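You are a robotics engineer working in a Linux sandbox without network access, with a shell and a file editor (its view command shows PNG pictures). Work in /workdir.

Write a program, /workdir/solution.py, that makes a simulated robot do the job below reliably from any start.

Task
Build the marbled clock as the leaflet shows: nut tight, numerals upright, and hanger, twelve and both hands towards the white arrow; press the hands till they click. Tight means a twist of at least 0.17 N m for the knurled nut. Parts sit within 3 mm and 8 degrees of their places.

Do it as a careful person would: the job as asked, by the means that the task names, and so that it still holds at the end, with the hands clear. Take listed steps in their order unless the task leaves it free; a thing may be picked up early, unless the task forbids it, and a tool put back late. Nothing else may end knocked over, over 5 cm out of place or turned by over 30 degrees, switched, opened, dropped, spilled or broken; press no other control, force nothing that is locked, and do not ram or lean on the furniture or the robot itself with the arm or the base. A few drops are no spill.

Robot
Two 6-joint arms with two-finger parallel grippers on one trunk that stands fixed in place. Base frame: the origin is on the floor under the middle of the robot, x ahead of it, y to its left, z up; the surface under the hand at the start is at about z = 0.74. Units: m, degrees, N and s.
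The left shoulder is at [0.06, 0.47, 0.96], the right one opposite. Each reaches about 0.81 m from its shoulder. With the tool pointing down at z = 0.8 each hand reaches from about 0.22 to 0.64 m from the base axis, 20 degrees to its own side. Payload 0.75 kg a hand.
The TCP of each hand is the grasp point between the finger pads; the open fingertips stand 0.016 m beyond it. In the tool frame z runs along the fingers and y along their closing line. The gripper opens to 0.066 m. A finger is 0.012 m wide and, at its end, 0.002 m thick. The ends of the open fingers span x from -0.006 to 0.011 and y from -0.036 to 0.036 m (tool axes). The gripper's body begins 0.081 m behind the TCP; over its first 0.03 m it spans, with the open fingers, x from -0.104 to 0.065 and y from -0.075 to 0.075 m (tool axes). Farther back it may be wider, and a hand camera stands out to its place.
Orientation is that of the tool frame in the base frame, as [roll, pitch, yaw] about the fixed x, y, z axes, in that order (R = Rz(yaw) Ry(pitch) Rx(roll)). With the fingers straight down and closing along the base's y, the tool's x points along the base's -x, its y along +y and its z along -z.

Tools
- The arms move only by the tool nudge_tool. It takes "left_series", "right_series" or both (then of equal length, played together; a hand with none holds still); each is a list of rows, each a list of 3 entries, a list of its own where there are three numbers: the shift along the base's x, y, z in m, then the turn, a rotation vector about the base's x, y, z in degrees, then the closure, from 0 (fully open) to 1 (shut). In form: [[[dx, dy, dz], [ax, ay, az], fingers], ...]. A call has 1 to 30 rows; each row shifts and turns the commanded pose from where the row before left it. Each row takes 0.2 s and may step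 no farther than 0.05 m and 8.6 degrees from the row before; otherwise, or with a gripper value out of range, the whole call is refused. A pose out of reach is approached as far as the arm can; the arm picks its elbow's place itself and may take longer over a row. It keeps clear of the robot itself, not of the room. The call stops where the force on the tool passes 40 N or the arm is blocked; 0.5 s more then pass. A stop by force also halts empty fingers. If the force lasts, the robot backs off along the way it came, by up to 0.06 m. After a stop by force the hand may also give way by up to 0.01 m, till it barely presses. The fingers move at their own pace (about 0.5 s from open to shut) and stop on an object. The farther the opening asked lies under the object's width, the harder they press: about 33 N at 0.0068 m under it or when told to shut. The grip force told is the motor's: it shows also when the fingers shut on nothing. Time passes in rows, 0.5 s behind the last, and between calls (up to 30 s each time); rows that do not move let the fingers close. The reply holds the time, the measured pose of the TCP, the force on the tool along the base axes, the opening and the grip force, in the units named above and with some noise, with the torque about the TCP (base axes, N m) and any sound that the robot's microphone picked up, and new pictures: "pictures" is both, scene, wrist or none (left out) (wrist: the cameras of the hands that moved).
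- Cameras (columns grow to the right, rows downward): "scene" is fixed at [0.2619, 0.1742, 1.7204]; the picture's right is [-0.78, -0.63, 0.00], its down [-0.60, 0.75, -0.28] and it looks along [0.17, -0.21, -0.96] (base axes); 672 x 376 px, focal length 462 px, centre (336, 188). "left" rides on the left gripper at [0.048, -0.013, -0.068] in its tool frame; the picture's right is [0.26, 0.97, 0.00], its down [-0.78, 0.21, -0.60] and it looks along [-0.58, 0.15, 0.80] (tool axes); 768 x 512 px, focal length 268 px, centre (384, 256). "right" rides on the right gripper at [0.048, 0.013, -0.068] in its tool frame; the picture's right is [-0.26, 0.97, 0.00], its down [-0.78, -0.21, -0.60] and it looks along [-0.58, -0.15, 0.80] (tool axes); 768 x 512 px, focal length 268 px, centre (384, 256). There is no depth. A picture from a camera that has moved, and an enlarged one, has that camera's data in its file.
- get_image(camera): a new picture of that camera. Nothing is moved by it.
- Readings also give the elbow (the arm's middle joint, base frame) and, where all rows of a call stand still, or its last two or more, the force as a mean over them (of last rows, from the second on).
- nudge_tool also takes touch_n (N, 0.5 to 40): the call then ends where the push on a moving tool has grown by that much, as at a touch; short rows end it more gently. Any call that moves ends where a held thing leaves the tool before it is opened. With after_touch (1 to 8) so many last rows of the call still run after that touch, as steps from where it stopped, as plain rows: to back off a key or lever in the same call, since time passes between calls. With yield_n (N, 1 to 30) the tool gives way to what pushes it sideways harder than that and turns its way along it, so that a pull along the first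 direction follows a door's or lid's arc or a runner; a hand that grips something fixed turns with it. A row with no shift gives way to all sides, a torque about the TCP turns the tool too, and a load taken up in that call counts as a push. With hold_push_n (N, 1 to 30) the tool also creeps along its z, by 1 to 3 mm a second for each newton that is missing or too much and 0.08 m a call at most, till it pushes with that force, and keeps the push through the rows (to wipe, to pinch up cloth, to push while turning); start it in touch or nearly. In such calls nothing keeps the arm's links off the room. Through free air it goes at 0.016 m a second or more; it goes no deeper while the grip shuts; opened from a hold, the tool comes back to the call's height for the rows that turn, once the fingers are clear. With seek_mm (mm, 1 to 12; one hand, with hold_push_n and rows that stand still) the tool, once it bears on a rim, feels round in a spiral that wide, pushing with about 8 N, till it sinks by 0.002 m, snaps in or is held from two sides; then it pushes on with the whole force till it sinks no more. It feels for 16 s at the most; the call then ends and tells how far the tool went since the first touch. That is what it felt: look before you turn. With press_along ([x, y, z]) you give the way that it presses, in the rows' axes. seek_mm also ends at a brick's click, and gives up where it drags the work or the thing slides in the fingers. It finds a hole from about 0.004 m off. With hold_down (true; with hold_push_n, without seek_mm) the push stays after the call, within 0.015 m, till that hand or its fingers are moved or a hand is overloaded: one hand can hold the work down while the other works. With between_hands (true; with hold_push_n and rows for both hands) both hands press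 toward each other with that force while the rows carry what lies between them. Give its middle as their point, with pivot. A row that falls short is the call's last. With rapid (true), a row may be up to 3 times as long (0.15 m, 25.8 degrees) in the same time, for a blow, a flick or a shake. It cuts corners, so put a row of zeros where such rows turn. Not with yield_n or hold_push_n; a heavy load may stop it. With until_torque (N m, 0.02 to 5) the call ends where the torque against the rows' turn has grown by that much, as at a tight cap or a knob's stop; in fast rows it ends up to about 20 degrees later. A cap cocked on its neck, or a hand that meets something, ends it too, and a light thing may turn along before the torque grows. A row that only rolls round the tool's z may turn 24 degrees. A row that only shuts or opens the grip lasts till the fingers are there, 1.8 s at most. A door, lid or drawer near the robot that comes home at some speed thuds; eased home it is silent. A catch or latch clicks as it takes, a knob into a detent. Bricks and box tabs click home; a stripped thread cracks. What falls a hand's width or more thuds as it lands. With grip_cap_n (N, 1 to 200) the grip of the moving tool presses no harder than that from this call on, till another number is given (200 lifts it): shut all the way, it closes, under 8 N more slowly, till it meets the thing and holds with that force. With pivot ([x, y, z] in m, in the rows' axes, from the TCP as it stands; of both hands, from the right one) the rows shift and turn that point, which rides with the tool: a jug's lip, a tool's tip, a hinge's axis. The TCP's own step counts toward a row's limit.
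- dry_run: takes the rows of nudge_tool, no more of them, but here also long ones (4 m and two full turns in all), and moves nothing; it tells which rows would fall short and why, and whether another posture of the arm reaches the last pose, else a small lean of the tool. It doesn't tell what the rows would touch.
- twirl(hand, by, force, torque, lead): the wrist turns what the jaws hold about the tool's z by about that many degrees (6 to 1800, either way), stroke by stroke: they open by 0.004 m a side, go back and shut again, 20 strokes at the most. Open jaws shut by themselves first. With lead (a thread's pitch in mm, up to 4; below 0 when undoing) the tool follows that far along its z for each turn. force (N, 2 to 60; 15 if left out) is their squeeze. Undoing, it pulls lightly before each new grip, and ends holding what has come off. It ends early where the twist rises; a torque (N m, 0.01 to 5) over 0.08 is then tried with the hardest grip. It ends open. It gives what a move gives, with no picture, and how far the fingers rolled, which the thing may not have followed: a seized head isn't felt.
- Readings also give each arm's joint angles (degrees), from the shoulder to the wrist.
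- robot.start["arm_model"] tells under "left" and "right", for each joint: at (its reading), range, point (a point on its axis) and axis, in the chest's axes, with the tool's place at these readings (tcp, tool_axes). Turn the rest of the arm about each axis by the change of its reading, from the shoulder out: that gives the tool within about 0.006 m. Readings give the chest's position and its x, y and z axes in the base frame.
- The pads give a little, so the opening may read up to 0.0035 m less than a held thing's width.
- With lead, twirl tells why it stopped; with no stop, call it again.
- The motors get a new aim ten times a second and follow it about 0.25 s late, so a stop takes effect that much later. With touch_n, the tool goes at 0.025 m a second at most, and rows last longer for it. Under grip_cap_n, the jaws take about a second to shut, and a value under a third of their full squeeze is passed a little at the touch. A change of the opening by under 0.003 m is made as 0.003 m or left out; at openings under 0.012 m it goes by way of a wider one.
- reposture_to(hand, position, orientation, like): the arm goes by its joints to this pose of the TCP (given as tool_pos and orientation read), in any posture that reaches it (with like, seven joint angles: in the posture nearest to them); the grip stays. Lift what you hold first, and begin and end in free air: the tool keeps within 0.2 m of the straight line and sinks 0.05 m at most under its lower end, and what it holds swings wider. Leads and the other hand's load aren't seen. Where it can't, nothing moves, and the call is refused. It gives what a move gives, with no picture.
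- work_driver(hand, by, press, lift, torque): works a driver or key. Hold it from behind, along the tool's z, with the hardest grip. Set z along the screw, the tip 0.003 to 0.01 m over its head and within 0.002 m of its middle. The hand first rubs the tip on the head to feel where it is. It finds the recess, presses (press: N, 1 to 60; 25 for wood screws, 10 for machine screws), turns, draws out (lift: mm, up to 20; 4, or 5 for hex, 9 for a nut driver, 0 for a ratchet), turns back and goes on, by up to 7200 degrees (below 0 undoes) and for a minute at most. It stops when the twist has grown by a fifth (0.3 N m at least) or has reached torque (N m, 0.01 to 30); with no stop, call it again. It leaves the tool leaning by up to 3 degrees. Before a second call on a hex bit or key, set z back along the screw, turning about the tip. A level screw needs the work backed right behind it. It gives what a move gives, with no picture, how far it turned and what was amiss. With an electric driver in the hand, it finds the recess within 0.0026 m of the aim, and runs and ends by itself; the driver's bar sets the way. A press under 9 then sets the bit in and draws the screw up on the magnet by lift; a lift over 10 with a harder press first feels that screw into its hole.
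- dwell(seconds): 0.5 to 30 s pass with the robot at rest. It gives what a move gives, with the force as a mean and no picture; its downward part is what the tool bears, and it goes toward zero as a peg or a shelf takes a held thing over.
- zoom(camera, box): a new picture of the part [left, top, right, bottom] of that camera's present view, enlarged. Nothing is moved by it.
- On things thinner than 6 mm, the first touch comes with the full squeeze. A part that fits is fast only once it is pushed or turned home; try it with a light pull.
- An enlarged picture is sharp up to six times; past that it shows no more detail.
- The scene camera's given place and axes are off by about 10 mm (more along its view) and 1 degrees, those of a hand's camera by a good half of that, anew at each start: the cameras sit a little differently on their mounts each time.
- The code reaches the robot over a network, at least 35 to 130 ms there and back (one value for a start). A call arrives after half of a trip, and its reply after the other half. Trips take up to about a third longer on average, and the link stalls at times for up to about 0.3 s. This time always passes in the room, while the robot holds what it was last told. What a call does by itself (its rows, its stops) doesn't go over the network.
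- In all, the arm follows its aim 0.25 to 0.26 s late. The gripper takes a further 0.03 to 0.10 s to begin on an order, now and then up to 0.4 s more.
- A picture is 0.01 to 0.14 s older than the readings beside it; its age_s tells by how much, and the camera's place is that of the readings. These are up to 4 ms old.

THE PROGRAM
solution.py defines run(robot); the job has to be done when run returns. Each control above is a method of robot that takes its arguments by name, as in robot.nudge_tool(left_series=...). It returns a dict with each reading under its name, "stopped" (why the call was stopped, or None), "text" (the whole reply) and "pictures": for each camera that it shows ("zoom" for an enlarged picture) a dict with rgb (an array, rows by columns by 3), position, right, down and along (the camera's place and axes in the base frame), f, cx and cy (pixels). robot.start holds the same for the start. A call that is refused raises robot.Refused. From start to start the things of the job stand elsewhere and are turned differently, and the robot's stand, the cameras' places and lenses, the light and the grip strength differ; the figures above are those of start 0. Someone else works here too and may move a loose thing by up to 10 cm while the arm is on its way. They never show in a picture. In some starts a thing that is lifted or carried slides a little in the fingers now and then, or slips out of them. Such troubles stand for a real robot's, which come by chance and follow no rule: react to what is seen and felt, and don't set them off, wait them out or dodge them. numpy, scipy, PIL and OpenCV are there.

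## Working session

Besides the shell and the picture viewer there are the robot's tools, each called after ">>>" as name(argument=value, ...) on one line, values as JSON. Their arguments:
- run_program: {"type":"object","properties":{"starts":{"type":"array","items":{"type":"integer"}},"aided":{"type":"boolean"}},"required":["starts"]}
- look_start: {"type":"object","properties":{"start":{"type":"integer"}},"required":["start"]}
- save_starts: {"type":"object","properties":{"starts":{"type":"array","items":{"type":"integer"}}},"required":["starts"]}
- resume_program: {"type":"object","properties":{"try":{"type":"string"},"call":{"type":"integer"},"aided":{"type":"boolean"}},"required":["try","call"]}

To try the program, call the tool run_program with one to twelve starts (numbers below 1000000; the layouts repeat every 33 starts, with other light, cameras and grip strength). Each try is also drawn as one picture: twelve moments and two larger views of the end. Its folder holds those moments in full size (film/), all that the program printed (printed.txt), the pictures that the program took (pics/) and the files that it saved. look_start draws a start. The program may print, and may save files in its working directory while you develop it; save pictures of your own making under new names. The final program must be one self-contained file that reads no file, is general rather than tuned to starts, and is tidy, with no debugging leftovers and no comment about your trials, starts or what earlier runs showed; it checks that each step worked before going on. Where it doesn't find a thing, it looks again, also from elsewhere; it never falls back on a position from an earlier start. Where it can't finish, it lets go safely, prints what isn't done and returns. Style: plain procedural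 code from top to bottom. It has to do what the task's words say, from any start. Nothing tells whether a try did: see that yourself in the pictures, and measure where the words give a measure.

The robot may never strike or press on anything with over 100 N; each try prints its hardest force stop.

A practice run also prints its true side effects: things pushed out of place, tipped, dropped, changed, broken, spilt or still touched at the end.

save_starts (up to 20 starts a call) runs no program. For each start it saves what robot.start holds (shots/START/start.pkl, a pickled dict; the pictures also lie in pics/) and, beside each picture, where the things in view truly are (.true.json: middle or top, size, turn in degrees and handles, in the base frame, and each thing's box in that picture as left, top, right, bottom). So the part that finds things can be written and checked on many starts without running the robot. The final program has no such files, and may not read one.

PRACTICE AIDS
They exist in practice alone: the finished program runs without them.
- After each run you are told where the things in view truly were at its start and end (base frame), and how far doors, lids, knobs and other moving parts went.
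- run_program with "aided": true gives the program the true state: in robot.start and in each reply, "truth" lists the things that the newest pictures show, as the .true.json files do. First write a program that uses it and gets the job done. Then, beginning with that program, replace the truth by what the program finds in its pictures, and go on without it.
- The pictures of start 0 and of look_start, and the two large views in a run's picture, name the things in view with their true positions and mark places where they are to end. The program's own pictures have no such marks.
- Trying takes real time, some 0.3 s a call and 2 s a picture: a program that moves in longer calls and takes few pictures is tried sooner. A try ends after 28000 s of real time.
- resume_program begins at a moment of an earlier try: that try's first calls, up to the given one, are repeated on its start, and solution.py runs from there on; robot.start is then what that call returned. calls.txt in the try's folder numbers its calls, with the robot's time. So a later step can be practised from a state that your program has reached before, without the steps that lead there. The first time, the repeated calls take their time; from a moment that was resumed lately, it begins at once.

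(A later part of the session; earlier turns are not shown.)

```bash
cd /workdir; cat > tab2.py <<'E'
import json,pickle,glob,os,numpy as np
names=set()
for s in range(33):
    T={}
    for c in ['scene','left','right']:
        for t in json.load(open(f'shots/{s}/pics/000_{c}.true.json'))['things']: T[t['name']]=t
    names|=set(T)
    h=T['clock hanger']['centre']; b=np.array(h[:2])-[0.105,-0.135]
    for n,t in T.items():
        if any(k in n for k in ['numeral','hand','nut']) and 'hanger' not in n and (t['tilt']!=0 or abs(t['foot_top_z'][0]-0.752)>0.0005):
            print(s,n,np.round(np.array(t['centre'][:2])-b,3),{k:v for k,v in t.items() if k not in('name','box')})
print(names)
E
python3 tab2.py; python3 - <<'E'
from PIL import Image
for k in range(3):
    W=Image.new('RGB',(672*3,376*4))
    for i in range(12):
        s=k*12+i
        W.paste(Image.open(f'/workdir/shots/{s}/pics/000_scene.png'),((i%3)*672,(i//3)*376))
    W.save(f'/workdir/pics/scenes{k}.png')
E
```

```text
1 knurled nut [ 0.172 -0.123] {'centre': [0.622, 0.077, 0.752], 'size': [0.025, 0.025, 0.009], 'yaw': -68.0, 'tilt': 90, 'foot_top_z': [0.735, 0.768]}
2 minute hand [ 0.18  -0.214] {'centre': [0.63, -0.164, 0.745], 'size': [0.017, 0.074, 0.011], 'yaw': -8.0, 'tilt': 180, 'foot_top_z': [0.74, 0.751]}
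4 numeral three peg [ 0.173 -0.292] {'centre': [0.573, -0.192, 0.748], 'size': [0.021, 0.021, 0.016], 'yaw': 73.0, 'tilt': 0, 'foot_top_z': [0.74, 0.756]}
4 hour hand [ 0.175 -0.141] {'centre': [0.575, -0.041, 0.744], 'size': [0.017, 0.056, 0.008], 'yaw': -157.0, 'tilt': 0, 'foot_top_z': [0.74, 0.748]}
5 numeral three peg [ 0.221 -0.26 ] {'centre': [0.671, -0.21, 0.748], 'size': [0.021, 0.021, 0.016], 'yaw': -166.0, 'tilt': 180, 'foot_top_z': [0.74, 0.756]}
5 numeral nine peg [ 0.047 -0.147] {'centre': [0.497, -0.097, 0.76], 'size': [0.021, 0.021, 0.016], 'yaw': -60.0, 'tilt': 42, 'foot_top_z': [0.747, 0.773]}
6 hour hand [0.167 0.069] {'centre': [0.617, 0.119, 0.747], 'size': [0.017, 0.056, 0.008], 'yaw': -91.0, 'tilt': 90, 'foot_top_z': [0.735, 0.759]}
7 minute hand [ 0.176 -0.21 ] {'centre': [0.626, -0.21, 0.746], 'size': [0.017, 0.074, 0.011], 'yaw': -92.0, 'tilt': 90, 'foot_top_z': [0.733, 0.759]}
9 numeral three peg [0.199 0.019] {'centre': [0.649, 0.069, 0.748], 'size': [0.021, 0.021, 0.016], 'yaw': 177.0, 'tilt': 180, 'foot_top_z': [0.74, 0.756]}
9 knurled nut [ 0.166 -0.082] {'centre': [0.616, -0.032, 0.752], 'size': [0.025, 0.025, 0.009], 'yaw': -33.0, 'tilt': 50, 'foot_top_z': [0.736, 0.767]}
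11 numeral three peg [ 0.06  -0.278] {'centre': [0.46, -0.278, 0.762], 'size': [0.021, 0.021, 0.016], 'yaw': 87.0, 'tilt': 90, 'foot_top_z': [0.75, 0.775]}
13 numeral twelve peg [ 0.208 -0.271] {'centre': [0.608, -0.221, 0.748], 'size': [0.021, 0.021, 0.016], 'yaw': -150.0, 'tilt': 180, 'foot_top_z': [0.74, 0.756]}
14 knurled nut [ 0.176 -0.15 ] {'centre': [0.626, -0.1, 0.744], 'size': [0.025, 0.025, 0.009], 'yaw': -109.0, 'tilt': 0, 'foot_top_z': [0.74, 0.749]}
16 numeral nine peg [ 0.169 -0.186] {'centre': [0.569, -0.086, 0.748], 'size': [0.021, 0.021, 0.016], 'yaw': -114.0, 'tilt': 42, 'foot_top_z': [0.735, 0.761]}
17 numeral six peg [ 0.174 -0.107] {'centre': [0.624, -0.057, 0.748], 'size': [0.021, 0.021, 0.016], 'yaw': -149.0, 'tilt': 0, 'foot_top_z': [0.74, 0.756]}
20 numeral six peg [-0.189 -0.137] {'centre': [0.261, -0.187, 0.751], 'size': [0.021, 0.021, 0.016], 'yaw': 158.0, 'tilt': 90, 'foot_top_z': [0.738, 0.763]}
20 hour hand [ 0.188 -0.097] {'centre': [0.638, -0.147, 0.744], 'size': [0.017, 0.056, 0.008], 'yaw': 160.0, 'tilt': 180, 'foot_top_z': [0.74, 0.748]}
22 hour hand [0.175 0.026] {'centre': [0.575, 0.076, 0.747], 'size': [0.017, 0.056, 0.008], 'yaw': -109.0, 'tilt': 90, 'foot_top_z': [0.735, 0.759]}
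25 numeral nine peg [ 0.174 -0.303] {'centre': [0.624, -0.253, 0.748], 'size': [0.021, 0.021, 0.016], 'yaw': 75.0, 'tilt': 42, 'foot_top_z': [0.735, 0.761]}
26 numeral nine peg [ 0.194 -0.153] {'centre': [0.594, -0.053, 0.748], 'size': [0.021, 0.021, 0.016], 'yaw': 41.0, 'tilt': 180, 'foot_top_z': [0.74, 0.756]}
29 numeral twelve peg [ 0.192 -0.266] {'centre': [0.592, -0.266, 0.748], 'size': [0.021, 0.021, 0.016], 'yaw': -176.0, 'tilt': 180, 'foot_top_z': [0.74, 0.756]}
29 numeral three peg [ 0.209 -0.063] {'centre': [0.609, -0.063, 0.748], 'size': [0.021, 0.021, 0.016], 'yaw': -111.0, 'tilt': 180, 'foot_top_z': [0.74, 0.756]}
31 knurled nut [ 0.172 -0.122] {'centre': [0.572, -0.122, 0.752], 'size': [0.025, 0.025, 0.009], 'yaw': -98.0, 'tilt': 90, 'foot_top_z': [0.735, 0.768]}
{'clock hanger', 'numeral three peg', 'green lesson board', 'leaflet', 'numeral nine peg', 'clock movement', 'thick pin', 'numeral twelve peg', 'hour hand', 'marbled clock face', 'thin pin', 'minute hand', 'rubber washer', 'guide peg', 'knurled nut', 'numeral six peg', 'folded paint shirt'}
```

View /workdir/pics/scenes0.png

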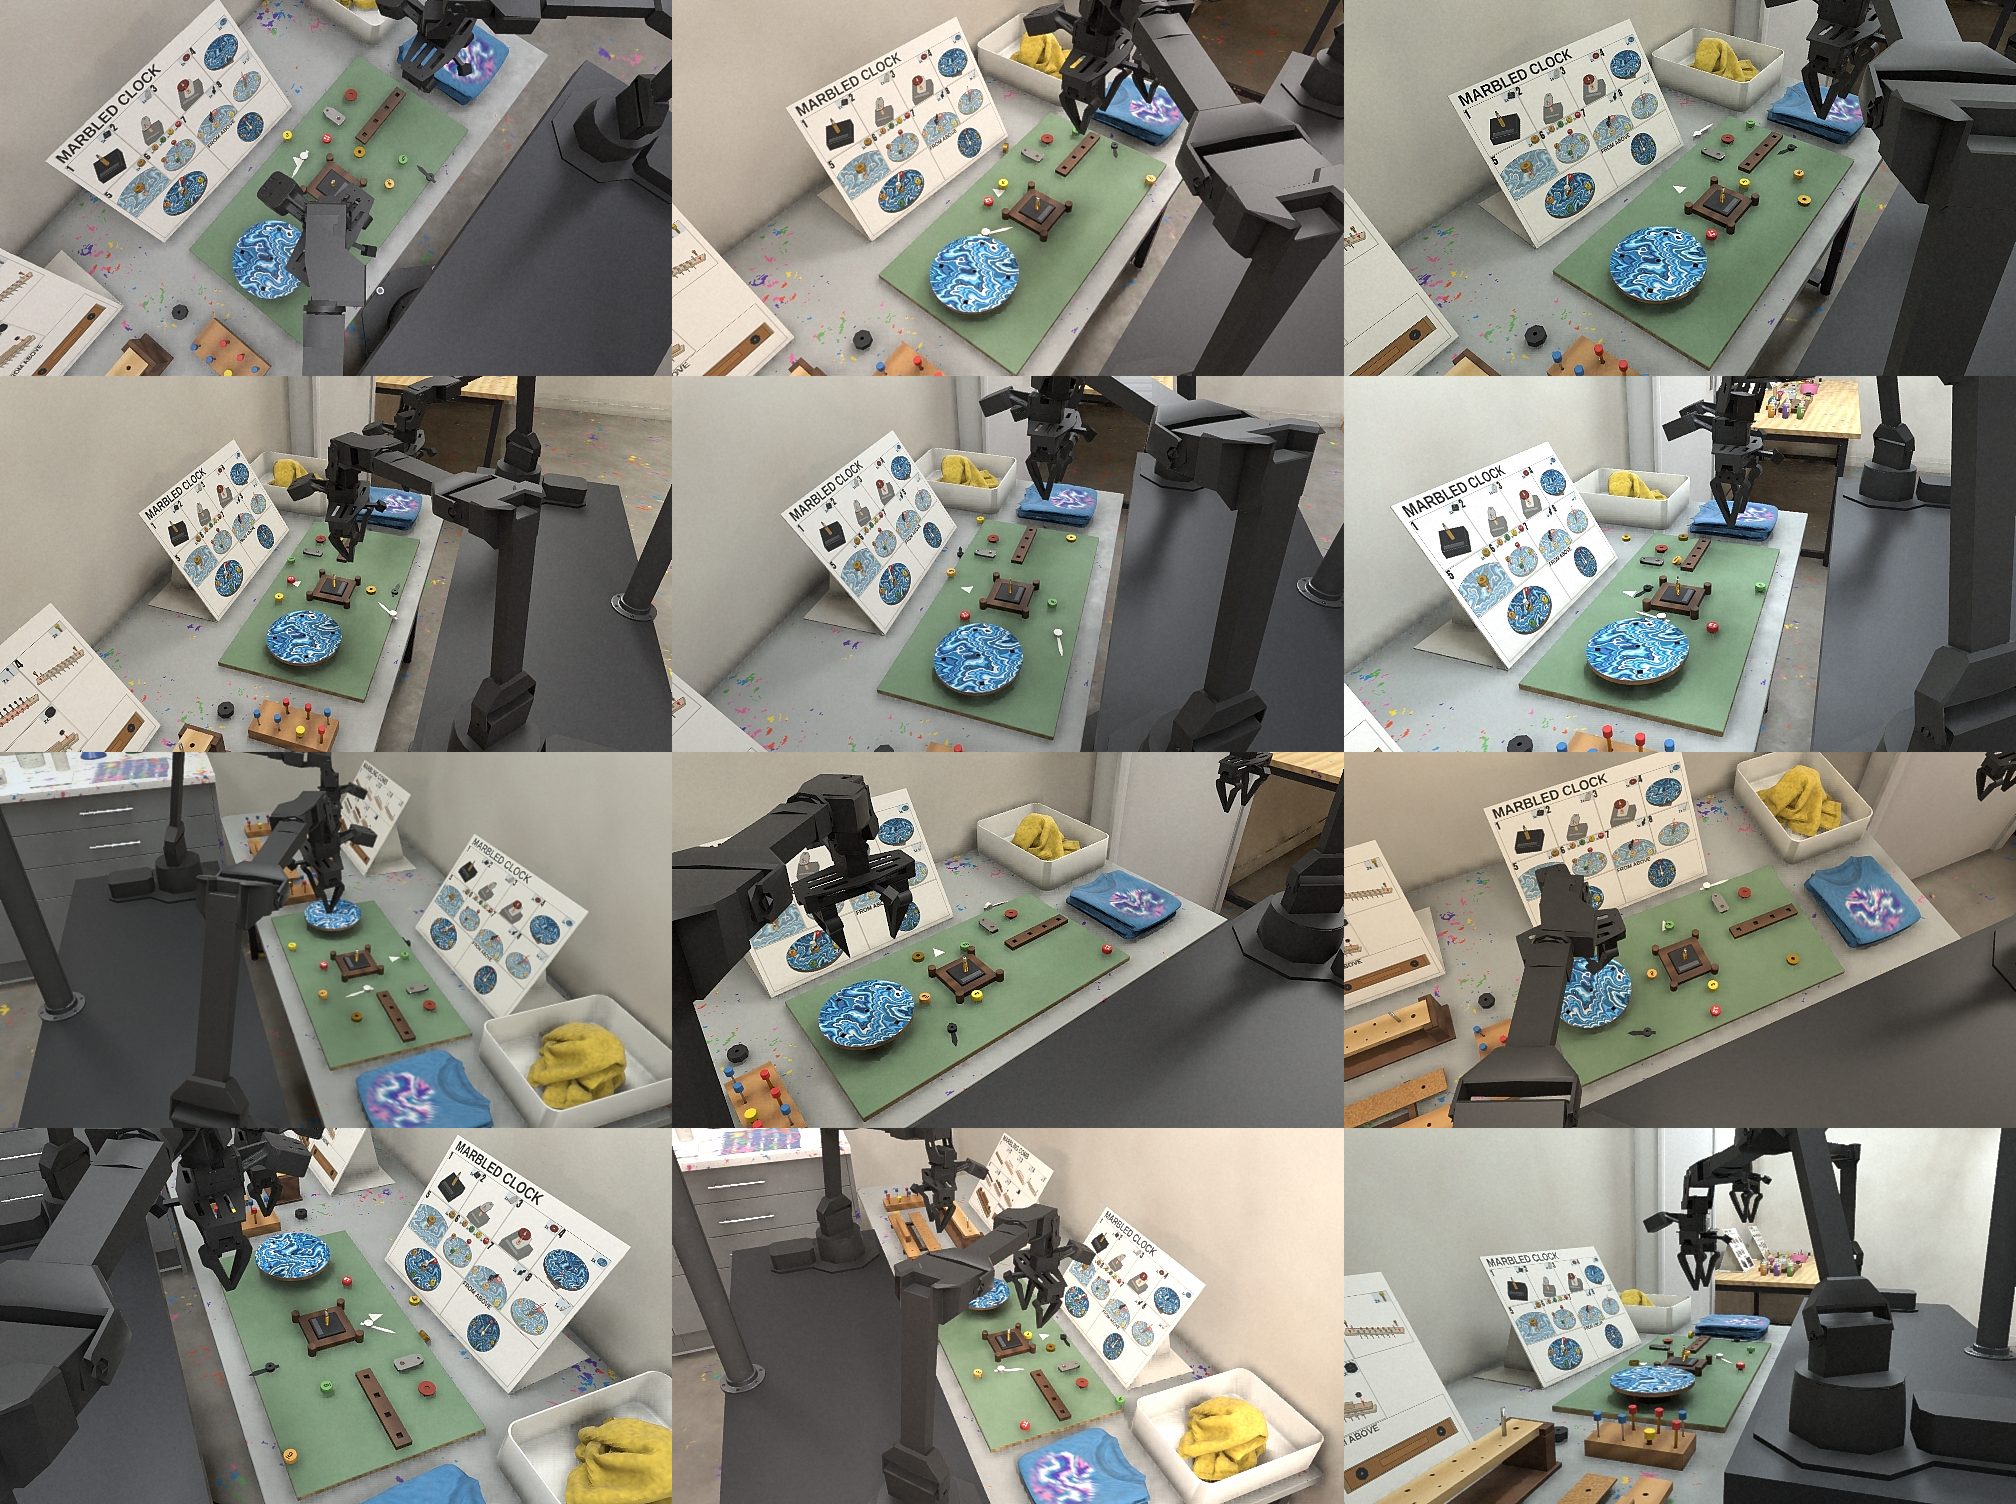

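```bash
cd /workdir; cat > solution.py <<'E'
import numpy as np
from PIL import Image
def run(robot):
    n=0
    for box in ([115,15,315,245],[120,95,200,160],[175,55,255,125],[235,20,315,90],[150,155,230,235],[190,110,270,175],[240,75,320,140],[210,130,310,210],[320,120,440,240],[245,225,365,330]):
        r=robot.zoom(camera='scene',box=box)
        p=r['pictures']['zoom']
        print(p['rgb'].shape,p['f'],p['cx'],p['cy'],r['time'] if 'time' in r else None, list(r.keys()))
        Image.fromarray(p['rgb']).save(f'z{n}.png'); n+=1
    print(r['text'])
E
```

```text
(no output)
```

>>> run_program(starts=[1])

```text
start 1: the program ran to its end; ended at 2 s after 10 calls; force stops 0; side effects: none; picture: runs/004_start1/film.png
truly, at the start (base frame, m): clock hanger middle [0.555, 0.065, 0.761], turned -90.0 degrees; rubber washer middle [0.555, 0.0, 0.761], turned 90.0 degrees; marbled clock face middle [0.45, 0.405, 0.786], turned -65.0 degrees; numeral twelve peg middle [0.546, 0.241, 0.76], turned 57.0 degrees; numeral three peg middle [0.551, 0.182, 0.76], turned 39.0 degrees; numeral six peg middle [0.511, -0.062, 0.76], turned -152.0 degrees; numeral nine peg middle [0.297, -0.019, 0.76], turned 50.0 degrees; knurled nut middle [0.622, 0.077, 0.752], turned -68.0 degrees; hour hand middle [0.408, -0.068, 0.756], turned 34.0 degrees; minute hand middle [0.49, 0.289, 0.757], turned 143.0 degrees; folded paint shirt middle [0.43, -0.235, 0.771], turned -89.0 degrees; folded paint shirt middle [0.44, -0.231, 0.75], turned -91.0 degrees; clock movement middle [0.45, 0.2, 0.78], turned -90.0 degrees; green lesson board middle [0.45, 0.2, 0.761], turned -90.0 degrees
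truly, at the end (base frame, m): clock hanger middle [0.555, 0.065, 0.761], turned -90.0 degrees; rubber washer middle [0.555, 0.0, 0.761], turned 90.0 degrees; marbled clock face middle [0.45, 0.405, 0.786], turned -65.0 degrees; numeral twelve peg middle [0.546, 0.241, 0.76], turned 57.0 degrees; numeral three peg middle [0.551, 0.182, 0.76], turned 39.0 degrees; numeral six peg middle [0.511, -0.062, 0.76], turned -152.0 degrees; numeral nine peg middle [0.297, -0.019, 0.76], turned 50.0 degrees; knurled nut middle [0.622, 0.077, 0.752], turned -68.0 degrees; hour hand middle [0.408, -0.068, 0.756], turned 34.0 degrees; minute hand middle [0.49, 0.289, 0.757], turned 143.0 degrees; folded paint shirt middle [0.43, -0.235, 0.771], turned -89.0 degrees; folded paint shirt middle [0.44, -0.231, 0.75], turned -91.0 degrees; clock movement middle [0.45, 0.2, 0.78], turned -90.0 degrees; green lesson board middle [0.45, 0.2, 0.761], turned -90.0 degrees
(376, 672, 3) 775.7 533.8 282.8 None ['stopped', 'text', '1.63 times; it has an f, cx and cy of its own', 'pictures']
(376, 672, 3) 2744.9 1354.1 538.0 None ['stopped', 'text', '5.78 times; it has an f, cx and cy of its own', 'pictures']
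(376, 672, 3) 2548.9 985.9 714.4 None ['stopped', 'text', '5.37 times; it has an f, cx and cy of its own', 'pictures']
(376, 672, 3) 2548.9 663.7 902.4 None ['stopped', 'text', '5.37 times; it has an f, cx and cy of its own', 'pictures']
(376, 672, 3) 2230.2 1022.2 155.1 None ['stopped', 'text', '4.70 times; it has an f, cx and cy of its own', 'pictures']
(376, 672, 3) 2744.9 949.2 451.2 None ['stopped', 'text', '5.78 times; it has an f, cx and cy of its own', 'pictures']
(376, 672, 3) 2744.9 659.9 653.7 None ['stopped', 'text', '5.78 times; it has an f, cx and cy of its own', 'pictures']
(376, 672, 3) 2230.2 693.2 272.6 None ['stopped', 'text', '4.70 times; it has an f, cx and cy of its own', 'pictures']
(376, 672, 3) 1486.8 198.1 213.1 None ['stopped', 'text', '3.13 times; it has an f, cx and cy of its own', 'pictures']
(376, 672, 3) 1699.2 447.0 -132.5 None ['stopped', 'text', '3.58 times; it has an f, cx and cy of its own', 'pictures']
3.58 times; it has an f, cx and cy of its own
```

```bash
cd /workdir; ls runs/004_start1 runs/004_start1/pics; cat runs/004_start1/calls.txt; python3 - <<'E'
from PIL import Image
W=Image.new('RGB',(672*3,376*3))
for i in range(1,10):
    W.paste(Image.open(f'/workdir/runs/004_start1/z{i}.png'),(((i-1)%3)*672,((i-1)//3)*376))
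W.save('/workdir/pics/a.png')
E
```

```text
runs/004_start1:
calls.txt
film
film.png
pics
printed.txt
solution.py
z0.png
z1.png
z2.png
z3.png
z4.png
z5.png
z6.png
z7.png
z8.png
z9.png

runs/004_start1/pics:
000_left.json
000_left.png
000_right.json
000_right.png
000_scene.json
000_scene.png
001_zoom.json
001_zoom.png
002_zoom.json
002_zoom.png
003_zoom.json
003_zoom.png
004_zoom.json
004_zoom.png
005_zoom.json
005_zoom.png
006_zoom.json
006_zoom.png
007_zoom.json
007_zoom.png
008_zoom.json
008_zoom.png
009_zoom.json
009_zoom.png
010_zoom.json
010_zoom.png
1 0.1 s zoom
2 0.3 s zoom
3 0.5 s zoom
4 0.7 s zoom
5 0.9 s zoom
6 1.1 s zoom
7 1.2 s zoom
8 1.4 s zoom
9 1.6 s zoom
10 1.8 s zoom
```

View /workdir/pics/a.png

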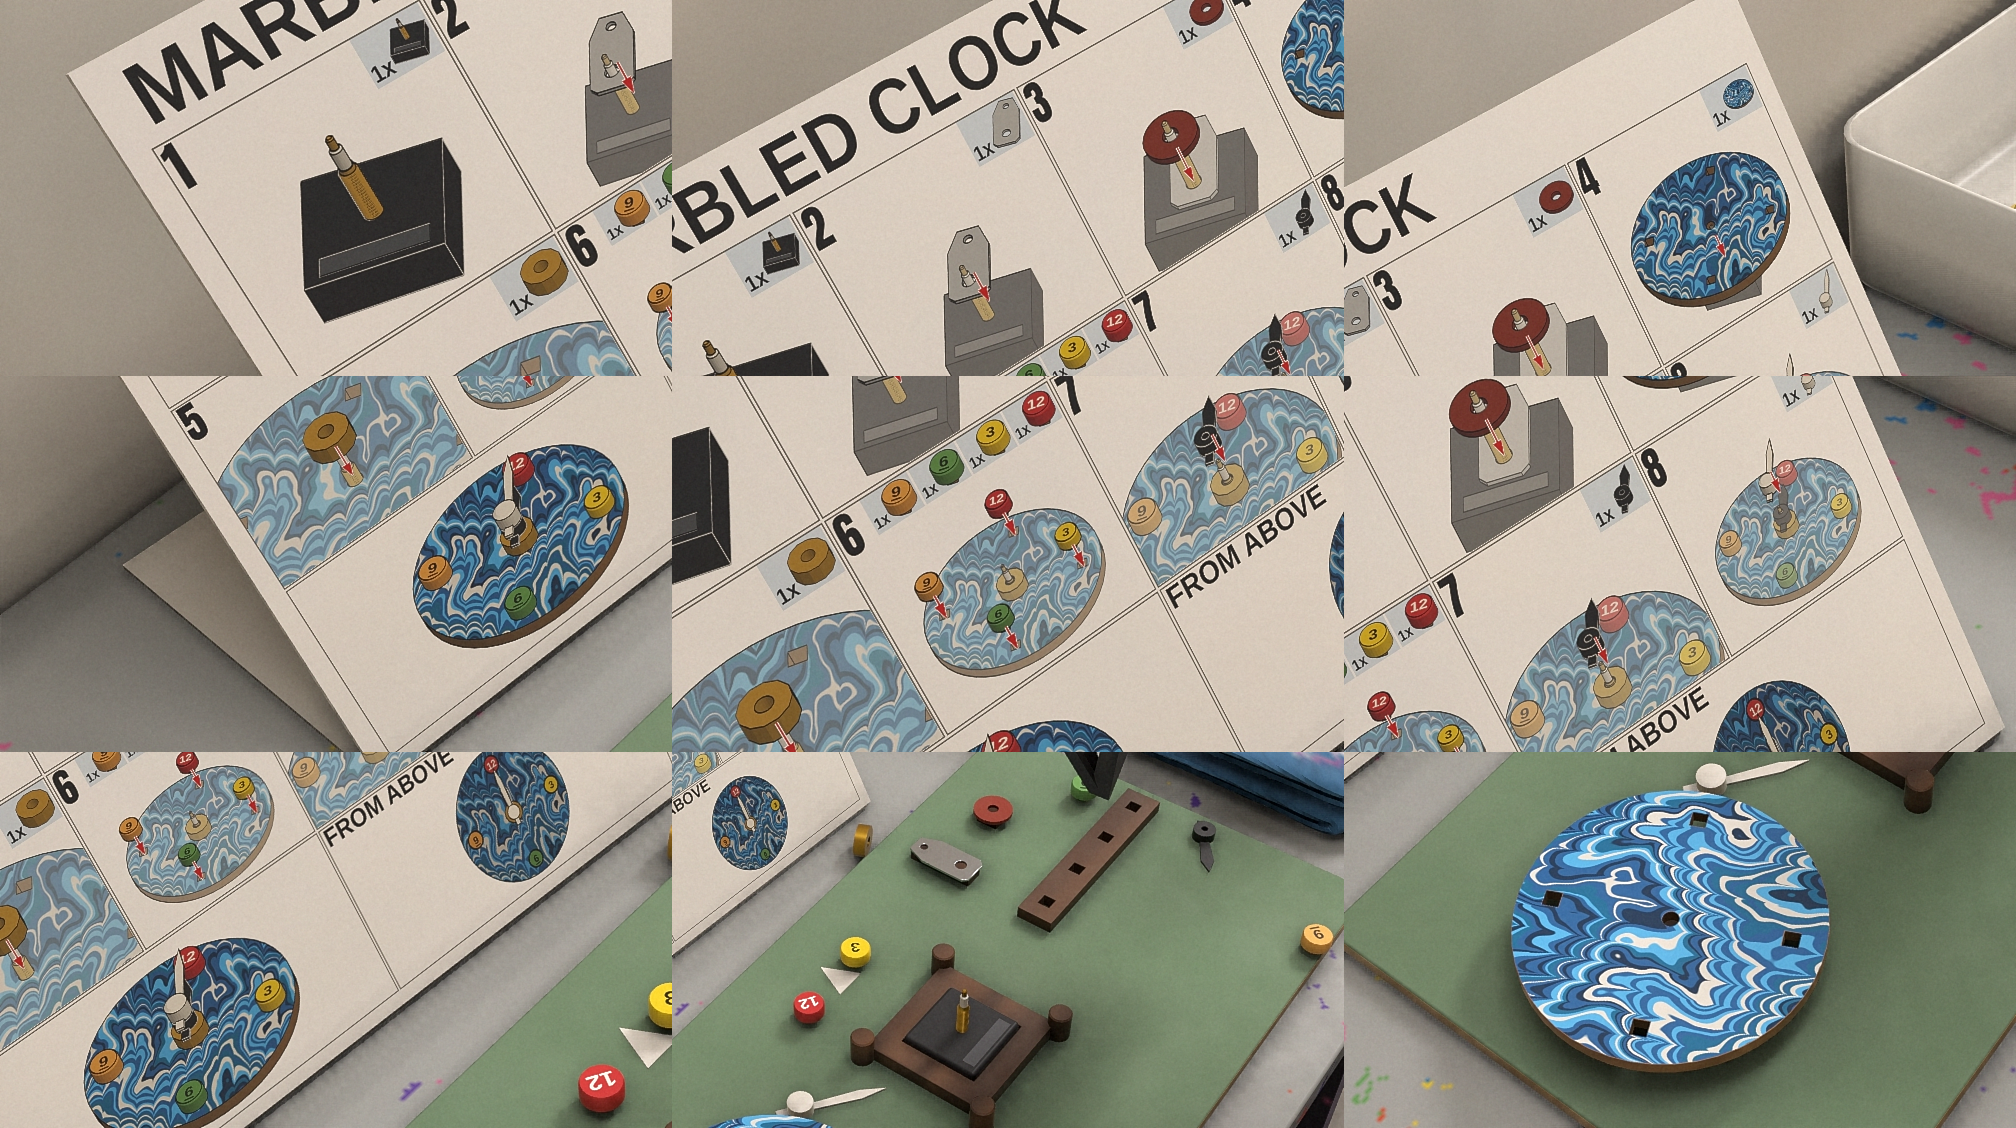

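```bash
cd /workdir; mkdir -p dev; cat > dev/base0.py <<'E'
import numpy as np, pickle
from PIL import Image
from scipy.spatial.transform import Rotation as Rot
np.set_printoptions(precision=4,suppress=True,linewidth=200)
S={}
LOG=[]
def pose(h,r=None):
    r=r or S['r']
    return np.array(r[h+'_tool_pos']),Rot.from_euler('xyz',r[h+'_orientation'],degrees=True).as_matrix()
def rv(R): return Rot.from_matrix(R).as_rotvec(degrees=True)
def Rv(v): return Rot.from_rotvec(v,degrees=True).as_matrix()
DOWN=np.diag([-1.,1,-1])
def down(yaw=0,pitch=0,roll=0): return Rv([0,0,yaw])@Rv([0,pitch,0])@Rv([roll,0,0])@DOWN
def nud(h,dp,dr,g=None,n=None,hold=0,**k):
    if g is not None: S[h+'g']=g
    g=S.get(h+'g',0)
    dp=np.array(dp,float);dr=np.array(dr,float)
    n=n or int(max(1,np.ceil(np.linalg.norm(dp)/0.03),np.ceil(np.linalg.norm(dr)/8)))
    rows=[[list(dp/n),list(dr/n),g]]*n+[[[0,0,0],[0,0,0],g]]*hold
    S['r']=S['robot'].nudge_tool(**{h+'_series':rows},**k)
    LOG.append((h,dp,dr,g,{a:b for a,b in S['r'].items() if a!='pictures'}))
    return S['r']
def goto(h,p,R,it=1,g=None):
    for i in range(it):
        p0,R0=pose(h)
        r=nud(h,np.array(p)-p0,rv(R@R0.T),g)
        p1,R1=pose(h)
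        if S.get('v'): print(h,'err',(p1-p)*1000,rv(R1@R.T),r['stopped'],r['time'],r[h+'_wrist_force'])
def pic(cam,name,box=None):
    r=S['robot'].get_image(camera=cam) if box is None else S['robot'].zoom(camera=cam,box=box)
    p=list(r['pictures'].values())[0]
    p['state']={a:b for a,b in S['r'].items() if a!='pictures'}
    p['truth']=r.get('truth')
    pickle.dump(p,open(name+'.pkl','wb'))
    Image.fromarray(p['rgb']).save(name+'.png')
    return p
def init(robot):
    S['robot']=robot;S['r']=robot.start
E
cat dev/base0.py > solution.py; cat >> solution.py <<'E'
def run(robot):
    init(robot); S['v']=1
    goto('right',[0.40,-0.15,0.95],down(0),3)
    goto('left',[0.40,0.25,0.95],down(0),3)
    print(S['r']['text'])
    print('zero');
    for i in range(2):
        nud('right',[0,0,0],[0,0,0]); print(pose('right')[0],S['r']['time'])
    for ax in range(3):
        for sg in (1,-1):
            for i in range(8):
                d=np.zeros(3); d[ax]=0.001*sg
                nud('right',d,[0,0,0]); print(ax,sg,pose('right')[0],S['r']['right_orientation'],S['r']['right_wrist_force'],S['r']['right_joint angles'],S['r']['time'])
    pic('right','r0'); pic('left','l0')
    goto('left',[0.40,0.10,0.95],down(-90,-60),2)
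    goto('right',[0.40,0.0,0.90],down(0),2)
    pic('left','l1')
    goto('right',[0.40,0.0,0.90],down(90),2)
    pic('left','l2')
    nud('right',[0,0,0],[0,0,0],1.0)
    pic('left','l3'); pic('right','r3');
    print(S['r']['text'])
E
```

```text
(no output)
```

>>> run_program(starts=[0])

```text
start 0: the program ran to its end; ended at 60 s after 69 calls; force stops 0; side effects: none; picture: runs/005_start0/film.png
truly, at the start (base frame, m): clock hanger middle [0.555, -0.185, 0.761], turned -90.0 degrees; rubber washer middle [0.555, -0.25, 0.761], turned 90.0 degrees; marbled clock face middle [0.45, 0.155, 0.786], turned -65.0 degrees; numeral twelve peg middle [0.531, -0.129, 0.76], turned 15.0 degrees; numeral three peg middle [0.606, -0.08, 0.76], turned -137.0 degrees; numeral six peg middle [0.366, -0.193, 0.76], turned 20.0 degrees; numeral nine peg middle [0.356, -0.129, 0.76], turned 64.0 degrees; knurled nut middle [0.454, -0.15, 0.756], turned -58.0 degrees; hour hand middle [0.307, -0.202, 0.756], turned -98.0 degrees; minute hand middle [0.543, -0.045, 0.757], turned 10.0 degrees; clock movement middle [0.45, -0.05, 0.78], turned -90.0 degrees; green lesson board middle [0.45, -0.05, 0.761], turned -90.0 degrees; thin pin middle [0.336, 0.335, 0.774], turned 90.0 degrees; thick pin middle [0.374, 0.335, 0.774], turned 90.0 degrees; thick pin middle [0.415, 0.336, 0.774], turned 90.0 degrees; folded paint shirt middle [0.43, -0.485, 0.771], turned -89.0 degrees
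truly, at the end (base frame, m): clock hanger middle [0.555, -0.185, 0.761], turned -90.0 degrees; rubber washer middle [0.555, -0.25, 0.761], turned 90.0 degrees; marbled clock face middle [0.45, 0.155, 0.786], turned -65.0 degrees; numeral twelve peg middle [0.531, -0.129, 0.76], turned 15.0 degrees; numeral three peg middle [0.606, -0.08, 0.76], turned -137.0 degrees; numeral six peg middle [0.366, -0.193, 0.76], turned 20.0 degrees; numeral nine peg middle [0.356, -0.129, 0.76], turned 64.0 degrees; knurled nut middle [0.454, -0.15, 0.756], turned -58.0 degrees; hour hand middle [0.307, -0.202, 0.756], turned -98.0 degrees; minute hand middle [0.543, -0.045, 0.757], turned 10.0 degrees; clock movement middle [0.45, -0.05, 0.78], turned -90.0 degrees; green lesson board middle [0.45, -0.05, 0.761], turned -90.0 degrees; thick pin middle [0.374, 0.335, 0.774], turned 90.0 degrees; thin pin middle [0.336, 0.335, 0.774], turned 90.0 degrees; thin pin middle [0.455, 0.376, 0.774], turned 90.0 degrees; pin block middle [0.395, 0.355, 0.753], turned -90.0 degrees
.8] 38.4
2 1 [ 0.3987 -0.1455  0.9493] [-178.9, -1.0, 180.0] [-0.5, -0.6, -4.6] [43.8, 24.8, 0.0, 76.4, -0.1, 80.3, 43.8] 39.1
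2 1 [ 0.3988 -0.1454  0.9495] [-178.9, -1.0, 180.0] [-1.1, -0.3, -4.6] [43.8, 24.8, 0.0, 76.4, -0.1, 80.3, 43.8] 39.9
2 -1 [ 0.3989 -0.1454  0.9497] [-179.0, -0.9, -180.0] [1.5, 2.0, -3.2] [43.8, 24.8, 0.0, 76.4, -0.1, 80.3, 43.8] 40.7
2 -1 [ 0.3991 -0.1449  0.9498] [-179.1, -0.8, -180.0] [4.8, 4.8, -0.8] [43.8, 24.8, 0.0, 76.4, -0.1, 80.1, 43.8] 41.5
2 -1 [ 0.3996 -0.1445  0.9499] [-179.2, -0.7, -180.0] [6.6, 6.1, 0.3] [43.8, 24.7, 0.0, 76.4, -0.1, 79.9, 43.8] 42.3
2 -1 [ 0.4    -0.1442  0.95  ] [-179.3, -0.6, -180.0] [4.6, 4.1, -0.9] [43.8, 24.7, 0.0, 76.4, -0.1, 79.8, 43.8] 43.0
2 -1 [ 0.4003 -0.1439  0.9501] [-179.4, -0.5, -180.0] [4.9, 4.4, 0.1] [43.8, 24.7, 0.0, 76.4, -0.1, 79.7, 43.8] 43.8
2 -1 [ 0.4004 -0.1436  0.9501] [-179.5, -0.4, 180.0] [3.8, 4.0, -0.4] [43.8, 24.7, 0.0, 76.4, -0.1, 79.6, 43.8] 44.6
2 -1 [ 0.4006 -0.1434  0.9496] [-179.5, -0.3, -180.0] [6.5, 6.5, 1.4] [43.8, 24.7, 0.0, 76.5, -0.1, 79.4, 43.8] 45.4
2 -1 [ 0.401  -0.1434  0.9492] [-179.6, -0.2, -180.0] [6.6, 5.7, 2.4] [43.8, 24.7, 0.0, 76.6, -0.1, 79.2, 43.7] 46.2
left err [-3.8 -2.  -0.7] [-0.0249  1.4997 -0.6982] None 50.2 [-8.2, 3.6, 1.6]
left err [ 1.  -2.1 -0.4] [-0.2008 -0.1485 -0.3399] None 51.0 [-0.9, 0.1, 1.1]
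right err [ 0.2 -5.3 -0.1] [-0.1983 -0.5007  0.3991] None 52.7 [-11.7, -15.6, -1.8]
right err [1.9 0.8 0.9] [-0.   0.  -0.1] None 53.5 [-10.9, -16.8, -2.5]
right err [-2.6  2.4 -1.8] [-0.4903  2.2022 -0.5095] None 56.8 [-11.1, -15.0, -1.5]
right err [ 1.1  0.8 -9.4] [-0.3005  0.5997  0.0984] None 57.6 [13.5, 19.3, 0.6]
time: 59.1
left_tool_pos: [0.4023, 0.0987, 0.9499]
left_orientation: [179.6, 60.2, 89.5]
left_wrist_force: [-0.8, 0.3, 0.5]
left_mean force: [-0.99, 0.38, 0.65]
left_torque: [0.05, 0.04, -0.06]
left_opening: 0.066
left_grip_force: 0.0
left_joint angles: [30.0, 18.7, 0.0, 107.2, 78.8, 50.0, -114.0]
left_elbow: [0.1921, 0.3938, 1.2251]
right_tool_pos: [0.401, -0.0011, 0.8879]
right_orientation: [179.3, -0.7, -89.6]
right_wrist_force: [9.4, 14.2, 0.0]
right_mean force: [10.98, 14.88, -0.72]
right_torque: [0.05, 0.08, -0.08]
right_opening: 0.0
right_grip_force: 25.0
right_joint angles: [54.0, 56.8, 0.0, 30.7, 0.1, 93.6, -36.5]
right_elbow: [0.2268, -0.241, 1.0739]
right joints allow a turn about the tool's z of: [210.0, -130.0]
chest position: [0.0001, -0.0, 0.9601]
chest axes: [[1.0, 0.0, 0.0], [0.0, 1.0, 0.0], [0.0, 0.0, 1.0]]
```

```bash
cd /workdir; head -72 runs/005_start0/printed.txt | cut -c1-150; cat > dev/mont.py <<'E'
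import sys
from PIL import Image
out=sys.argv[1]; nc=int(sys.argv[2]); sc=float(sys.argv[3]); fs=sys.argv[4:]
ims=[Image.open(f).convert('RGB') for f in fs]
w=int(max(i.width for i in ims)*sc);h=int(max(i.height for i in ims)*sc)
W=Image.new('RGB',(w*nc,h*((len(ims)+nc-1)//nc)))
for k,i in enumerate(ims): W.paste(i.resize((int(i.width*sc),int(i.height*sc)),Image.LANCZOS),((k%nc)*w,(k//nc)*h))
W.save(out)
E
cd runs/005_start0; python3 ../../dev/mont.py ../../pics/a.png 2 1 r0.png l0.png l1.png l2.png l3.png r3.png
```

```text
right err [ 0.  -5.7 -1.1] [-0.   0.  -0.1] None 1.8 [-0.7, -0.2, 2.0]
right err [-1.6 -0.3 -0.7] [-0.0001 -0.1    -0.1   ] None 2.6 [-7.7, -9.0, -2.9]
right err [ 0.1  1.2 -0.1] [-0.0002 -0.1    -0.2   ] None 3.4 [-8.0, -7.9, -2.0]
left err [-0.6  0.4 -2. ] [-0.0006  0.7     0.1   ] None 5.3 [10.1, -6.9, 0.2]
left err [ 0.   0.7 -0.1] [-0.1     0.1     0.0001] None 6.1 [10.6, -5.2, 0.6]
left err [0.  0.7 0.9] [-0.3    -0.2    -0.0005] None 6.9 [8.8, -4.2, -0.4]
time: 6.9
left_tool_pos: [0.4, 0.2507, 0.9509]
left_orientation: [-179.7, 0.2, 180.0]
left_wrist_force: [8.8, -4.2, -0.4]
left_torque: [0.12, 0.04, -0.08]
left_opening: 0.066
left_grip_force: 0.1
left_joint angles: [32.7, 11.5, 0.0, 96.3, 0.2, 71.9, 32.7]
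left_elbow: [0.1591, 0.4059, 1.2421]
right_tool_pos: [0.4005, -0.1481, 0.9505]
right_orientation: [179.9, 0.1, 179.9]
right_wrist_force: [-6.7, -5.7, -0.9]
right_torque: [0.11, -0.02, 0.04]
right_opening: 0.066
right_grip_force: 0.0
right_joint angles: [43.4, 23.6, 0.0, 78.2, 0.0, 78.1, 43.5]
right_elbow: [0.187, -0.3499, 1.2109]
left joints allow a turn about the tool's z of: [200.0, -140.0]
chest position: [0.0001, -0.0, 0.9601]
chest axes: [[1.0, 0.0, 0.0], [0.0, 1.0, 0.0], [0.0, 0.0, 1.0]]
zero
[ 0.4005 -0.148   0.9505] 7.7
[ 0.4005 -0.1479  0.9505] 8.5
0 1 [ 0.4013 -0.1474  0.9506] [-180.0, 0.1, 179.9] [-8.8, -8.3, -2.0] [43.4, 23.8, 0.0, 77.8, 0.0, 78.4, 43.5] 9.2
0 1 [ 0.4018 -0.1469  0.9509] [-180.0, 0.1, 179.9] [-8.1, -8.0, -2.7] [43.4, 23.9, 0.0, 77.5, 0.0, 78.5, 43.5] 10.0
0 1 [ 0.4022 -0.1464  0.951 ] [-180.0, 0.1, 179.9] [-8.5, -8.8, -2.3] [43.4, 24.0, 0.0, 77.3, 0.0, 78.7, 43.5] 10.8
0 1 [ 0.4022 -0.1463  0.9511] [-180.0, 0.1, 179.9] [-8.9, -7.0, -2.4] [43.4, 24.1, 0.0, 77.2, 0.0, 78.7, 43.5] 11.6
0 1 [ 0.4026 -0.146   0.9512] [-180.0, 0.1, 179.9] [-8.7, -8.2, -2.7] [43.4, 24.2, 0.0, 77.0, 0.0, 78.8, 43.5] 12.4
0 1 [ 0.4034 -0.1453  0.9515] [-180.0, 0.1, -180.0] [-9.5, -7.4, -3.0] [43.4, 24.4, 0.0, 76.6, 0.0, 79.0, 43.4] 13.2
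0 1 [ 0.4035 -0.1452  0.951 ] [-179.9, 0.0, -180.0] [-8.4, -7.1, -1.4] [43.4, 24.5, 0.0, 76.6, 0.0, 79.0, 43.4] 13.9
0 1 [ 0.4046 -0.1447  0.9505] [-179.9, 0.0, -179.9] [-9.1, -7.6, -2.2] [43.4, 24.7, 0.0, 76.3, 0.0, 79.0, 43.3] 14.7
0 -1 [ 0.4047 -0.1447  0.9506] [-180.0, 0.0, -179.9] [-7.6, -8.1, -1.6] [43.4, 24.7, 0.0, 76.3, 0.0, 79.0, 43.3] 15.5
0 -1 [ 0.4048 -0.1446  0.9506] [-180.0, 0.1, -179.9] [-5.3, -4.4, -0.8] [43.4, 24.7, 0.0, 76.2, 0.0, 79.0, 43.3] 16.3
0 -1 [ 0.4038 -0.1452  0.9507] [-179.7, -0.2, -179.9] [-8.3, -7.5, -1.8] [43.4, 24.7, 0.0, 76.2, 0.0, 79.4, 43.3] 17.1
0 -1 [ 0.4039 -0.1452  0.9507] [-179.7, -0.2, -179.9] [-1.1, -1.2, 0.3] [43.4, 24.8, 0.0, 76.2, 0.0, 79.4, 43.3] 17.8
0 -1 [ 0.4039 -0.1452  0.9507] [-179.7, -0.2, -179.9] [2.5, 2.3, 0.8] [43.4, 24.8, 0.0, 76.2, 0.0, 79.4, 43.3] 18.6
0 -1 [ 0.4036 -0.1455  0.9496] [-179.7, -0.2, -179.9] [5.2, 4.3, 1.9] [43.4, 24.8, 0.0, 76.4, 0.0, 79.3, 43.3] 19.4
0 -1 [ 0.4035 -0.1456  0.9494] [-179.7, -0.2, -179.9] [5.5, 4.8, 1.4] [43.4, 24.8, 0.0, 76.4, 0.0, 79.2, 43.3] 20.2
0 -1 [ 0.4033 -0.1458  0.9486] [-179.6, -0.3, -179.9] [6.5, 4.2, 2.4] [43.4, 24.8, 0.0, 76.6, 0.0, 79.2, 43.3] 21.0
1 1 [ 0.4029 -0.1459  0.9483] [-179.6, -0.3, 179.9] [5.0, 2.6, 0.2] [43.4, 24.8, 0.0, 76.7, 0.0, 79.2, 43.4] 21.9
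1 1 [ 0.4025 -0.1458  0.9484] [-179.6, -0.4, 179.9] [0.2, -0.3, -0.4] [43.4, 24.7, 0.0, 76.7, 0.0, 79.2, 43.4] 22.6
1 1 [ 0.4025 -0.1458  0.9484] [-179.6, -0.4, 179.9] [-0.4, -1.9, -0.6] [43.4, 24.7, 0.0, 76.7, 0.0, 79.2, 43.5] 23.4
1 1 [ 0.4019 -0.1451  0.9484] [-179.6, -0.3, 179.9] [0.0, -1.7, -0.2] [43.6, 24.7, 0.0, 76.7, 0.0, 79.2, 43.6] 24.2
1 1 [ 0.4018 -0.1452  0.9485] [-179.5, -0.4, 179.9] [-5.9, -6.3, -3.1] [43.6, 24.7, 0.0, 76.7, 0.0, 79.2, 43.6] 25.0
1 1 [ 0.4019 -0.1436  0.95  ] [-179.7, -0.2, 179.9] [-8.9, -8.8, -2.9] [43.7, 24.7, 0.0, 76.3, -0.1, 79.4, 43.8] 25.8
1 1 [ 0.4015 -0.1425  0.9508] [-179.7, -0.2, 179.9] [-8.4, -9.2, -2.6] [43.8, 24.8, 0.0, 76.1, -0.1, 79.4, 43.9] 26.5
1 1 [ 0.402  -0.142   0.9511] [-179.7, -0.2, 179.9] [-8.2, -10.0, -1.3] [43.8, 24.9, 0.0, 75.9, -0.1, 79.5, 43.9] 27.3
1 -1 [ 0.4019 -0.142   0.9512] [-179.7, -0.2, 179.9] [-8.4, -8.3, -2.0] [43.9, 24.9, 0.0, 75.9, -0.1, 79.6, 43.9] 28.1
1 -1 [ 0.4019 -0.1419  0.9513] [-179.7, -0.2, 179.9] [-7.1, -9.0, -1.7] [43.9, 24.9, 0.0, 75.8, -0.1, 79.6, 43.9] 28.9
1 -1 [ 0.4021 -0.1416  0.9513] [-179.8, -0.1, 179.9] [2.4, 1.2, 0.7] [43.9, 24.9, 0.0, 75.8, -0.1, 79.5, 43.9] 29.8
1 -1 [ 0.4024 -0.1413  0.9511] [-179.8, 0.0, 179.9] [3.8, 2.8, 0.9] [43.9, 24.9, 0.0, 75.8, -0.1, 79.4, 43.9] 30.5
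1 -1 [ 0.4014 -0.1422  0.9494] [-179.6, -0.3, 179.9] [4.9, 6.3, 0.9] [43.9, 24.9, 0.0, 76.2, -0.1, 79.4, 43.9] 31.3
1 -1 [ 0.4011 -0.1425  0.9489] [-179.6, -0.3, 179.9] [6.5, 6.0, 1.8] [43.9, 24.9, 0.0, 76.3, -0.1, 79.4, 43.9] 32.1
1 -1 [ 0.4004 -0.1429  0.9478] [-179.5, -0.4, -180.0] [7.1, 8.1, 2.0] [43.9, 24.9, 0.0, 76.5, -0.1, 79.2, 43.8] 32.9
1 -1 [ 0.4001 -0.1436  0.9467] [-179.4, -0.5, -180.0] [7.6, 9.3, 1.1] [43.9, 24.9, 0.0, 76.7, -0.1, 79.2, 43.8] 33.7
2 1 [ 0.4001 -0.1437  0.9468] [-179.4, -0.5, -180.0] [5.2, 4.8, -0.7] [43.9, 24.9, 0.0, 76.7, -0.1, 79.2, 43.8] 34.5
2 1 [ 0.4    -0.1439  0.9469] [-179.3, -0.6, -180.0] [5.1, 6.2, -0.4] [43.9, 24.9, 0.0, 76.7, -0.1, 79.3, 43.8] 35.2
2 1 [ 0.3995 -0.1443  0.947 ] [-179.2, -0.7, -180.0] [6.6, 6.5, -1.6] [43.8, 24.9, 0.0, 76.7, -0.1, 79.4, 43.8] 36.0
2 1 [ 0.3992 -0.1447  0.9471] [-179.1, -0.8, -180.0] [5.8, 6.1, -1.7] [43.8, 24.9, 0.0, 76.7, -0.1, 79.6, 43.8] 36.8
2 1 [ 0.3985 -0.1453  0.9475] [-179.0, -0.9, -180.0] [-0.7, 0.9, -4.7] [43.8, 24.8, 0.0, 76.7, -0.1, 79.8, 43.8] 37.6
2 1 [ 0.3982 -0.1456  0.9477] [-178.9, -1.0, 180.0] [0.6, 0.1, -5.1] [43.8, 24.8, 0.0, 76.7, -0.1, 80.0, 43.8] 38.4
2 1 [ 0.3987 -0.1455  0.9493] [-178.9, -1.0, 180.0] [-0.5, -0.6, -4.6] [43.8, 24.8, 0.0, 76.4, -0.1, 80.3, 43.8] 39.1
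2 1 [ 0.3988 -0.1454  0.9495] [-178.9, -1.0, 180.0] [-1.1, -0.3, -4.6] [43.8, 24.8, 0.0, 76.4, -0.1, 80.3, 43.8] 39.9
2 -1 [ 0.3989 -0.1454  0.9497] [-179.0, -0.9, -180.0] [1.5, 2.0, -3.2] [43.8, 24.8, 0.0, 76.4, -0.1, 80.3, 43.8] 40.7
2 -1 [ 0.3991 -0.1449  0.9498] [-179.1, -0.8, -180.0] [4.8, 4.8, -0.8] [43.8, 24.8, 0.0, 76.4, -0.1, 80.1, 43.8] 41.5
2 -1 [ 0.3996 -0.1445  0.9499] [-179.2, -0.7, -180.0] [6.6, 6.1, 0.3] [43.8, 24.7, 0.0, 76.4, -0.1, 79.9, 43.8] 42.3
```

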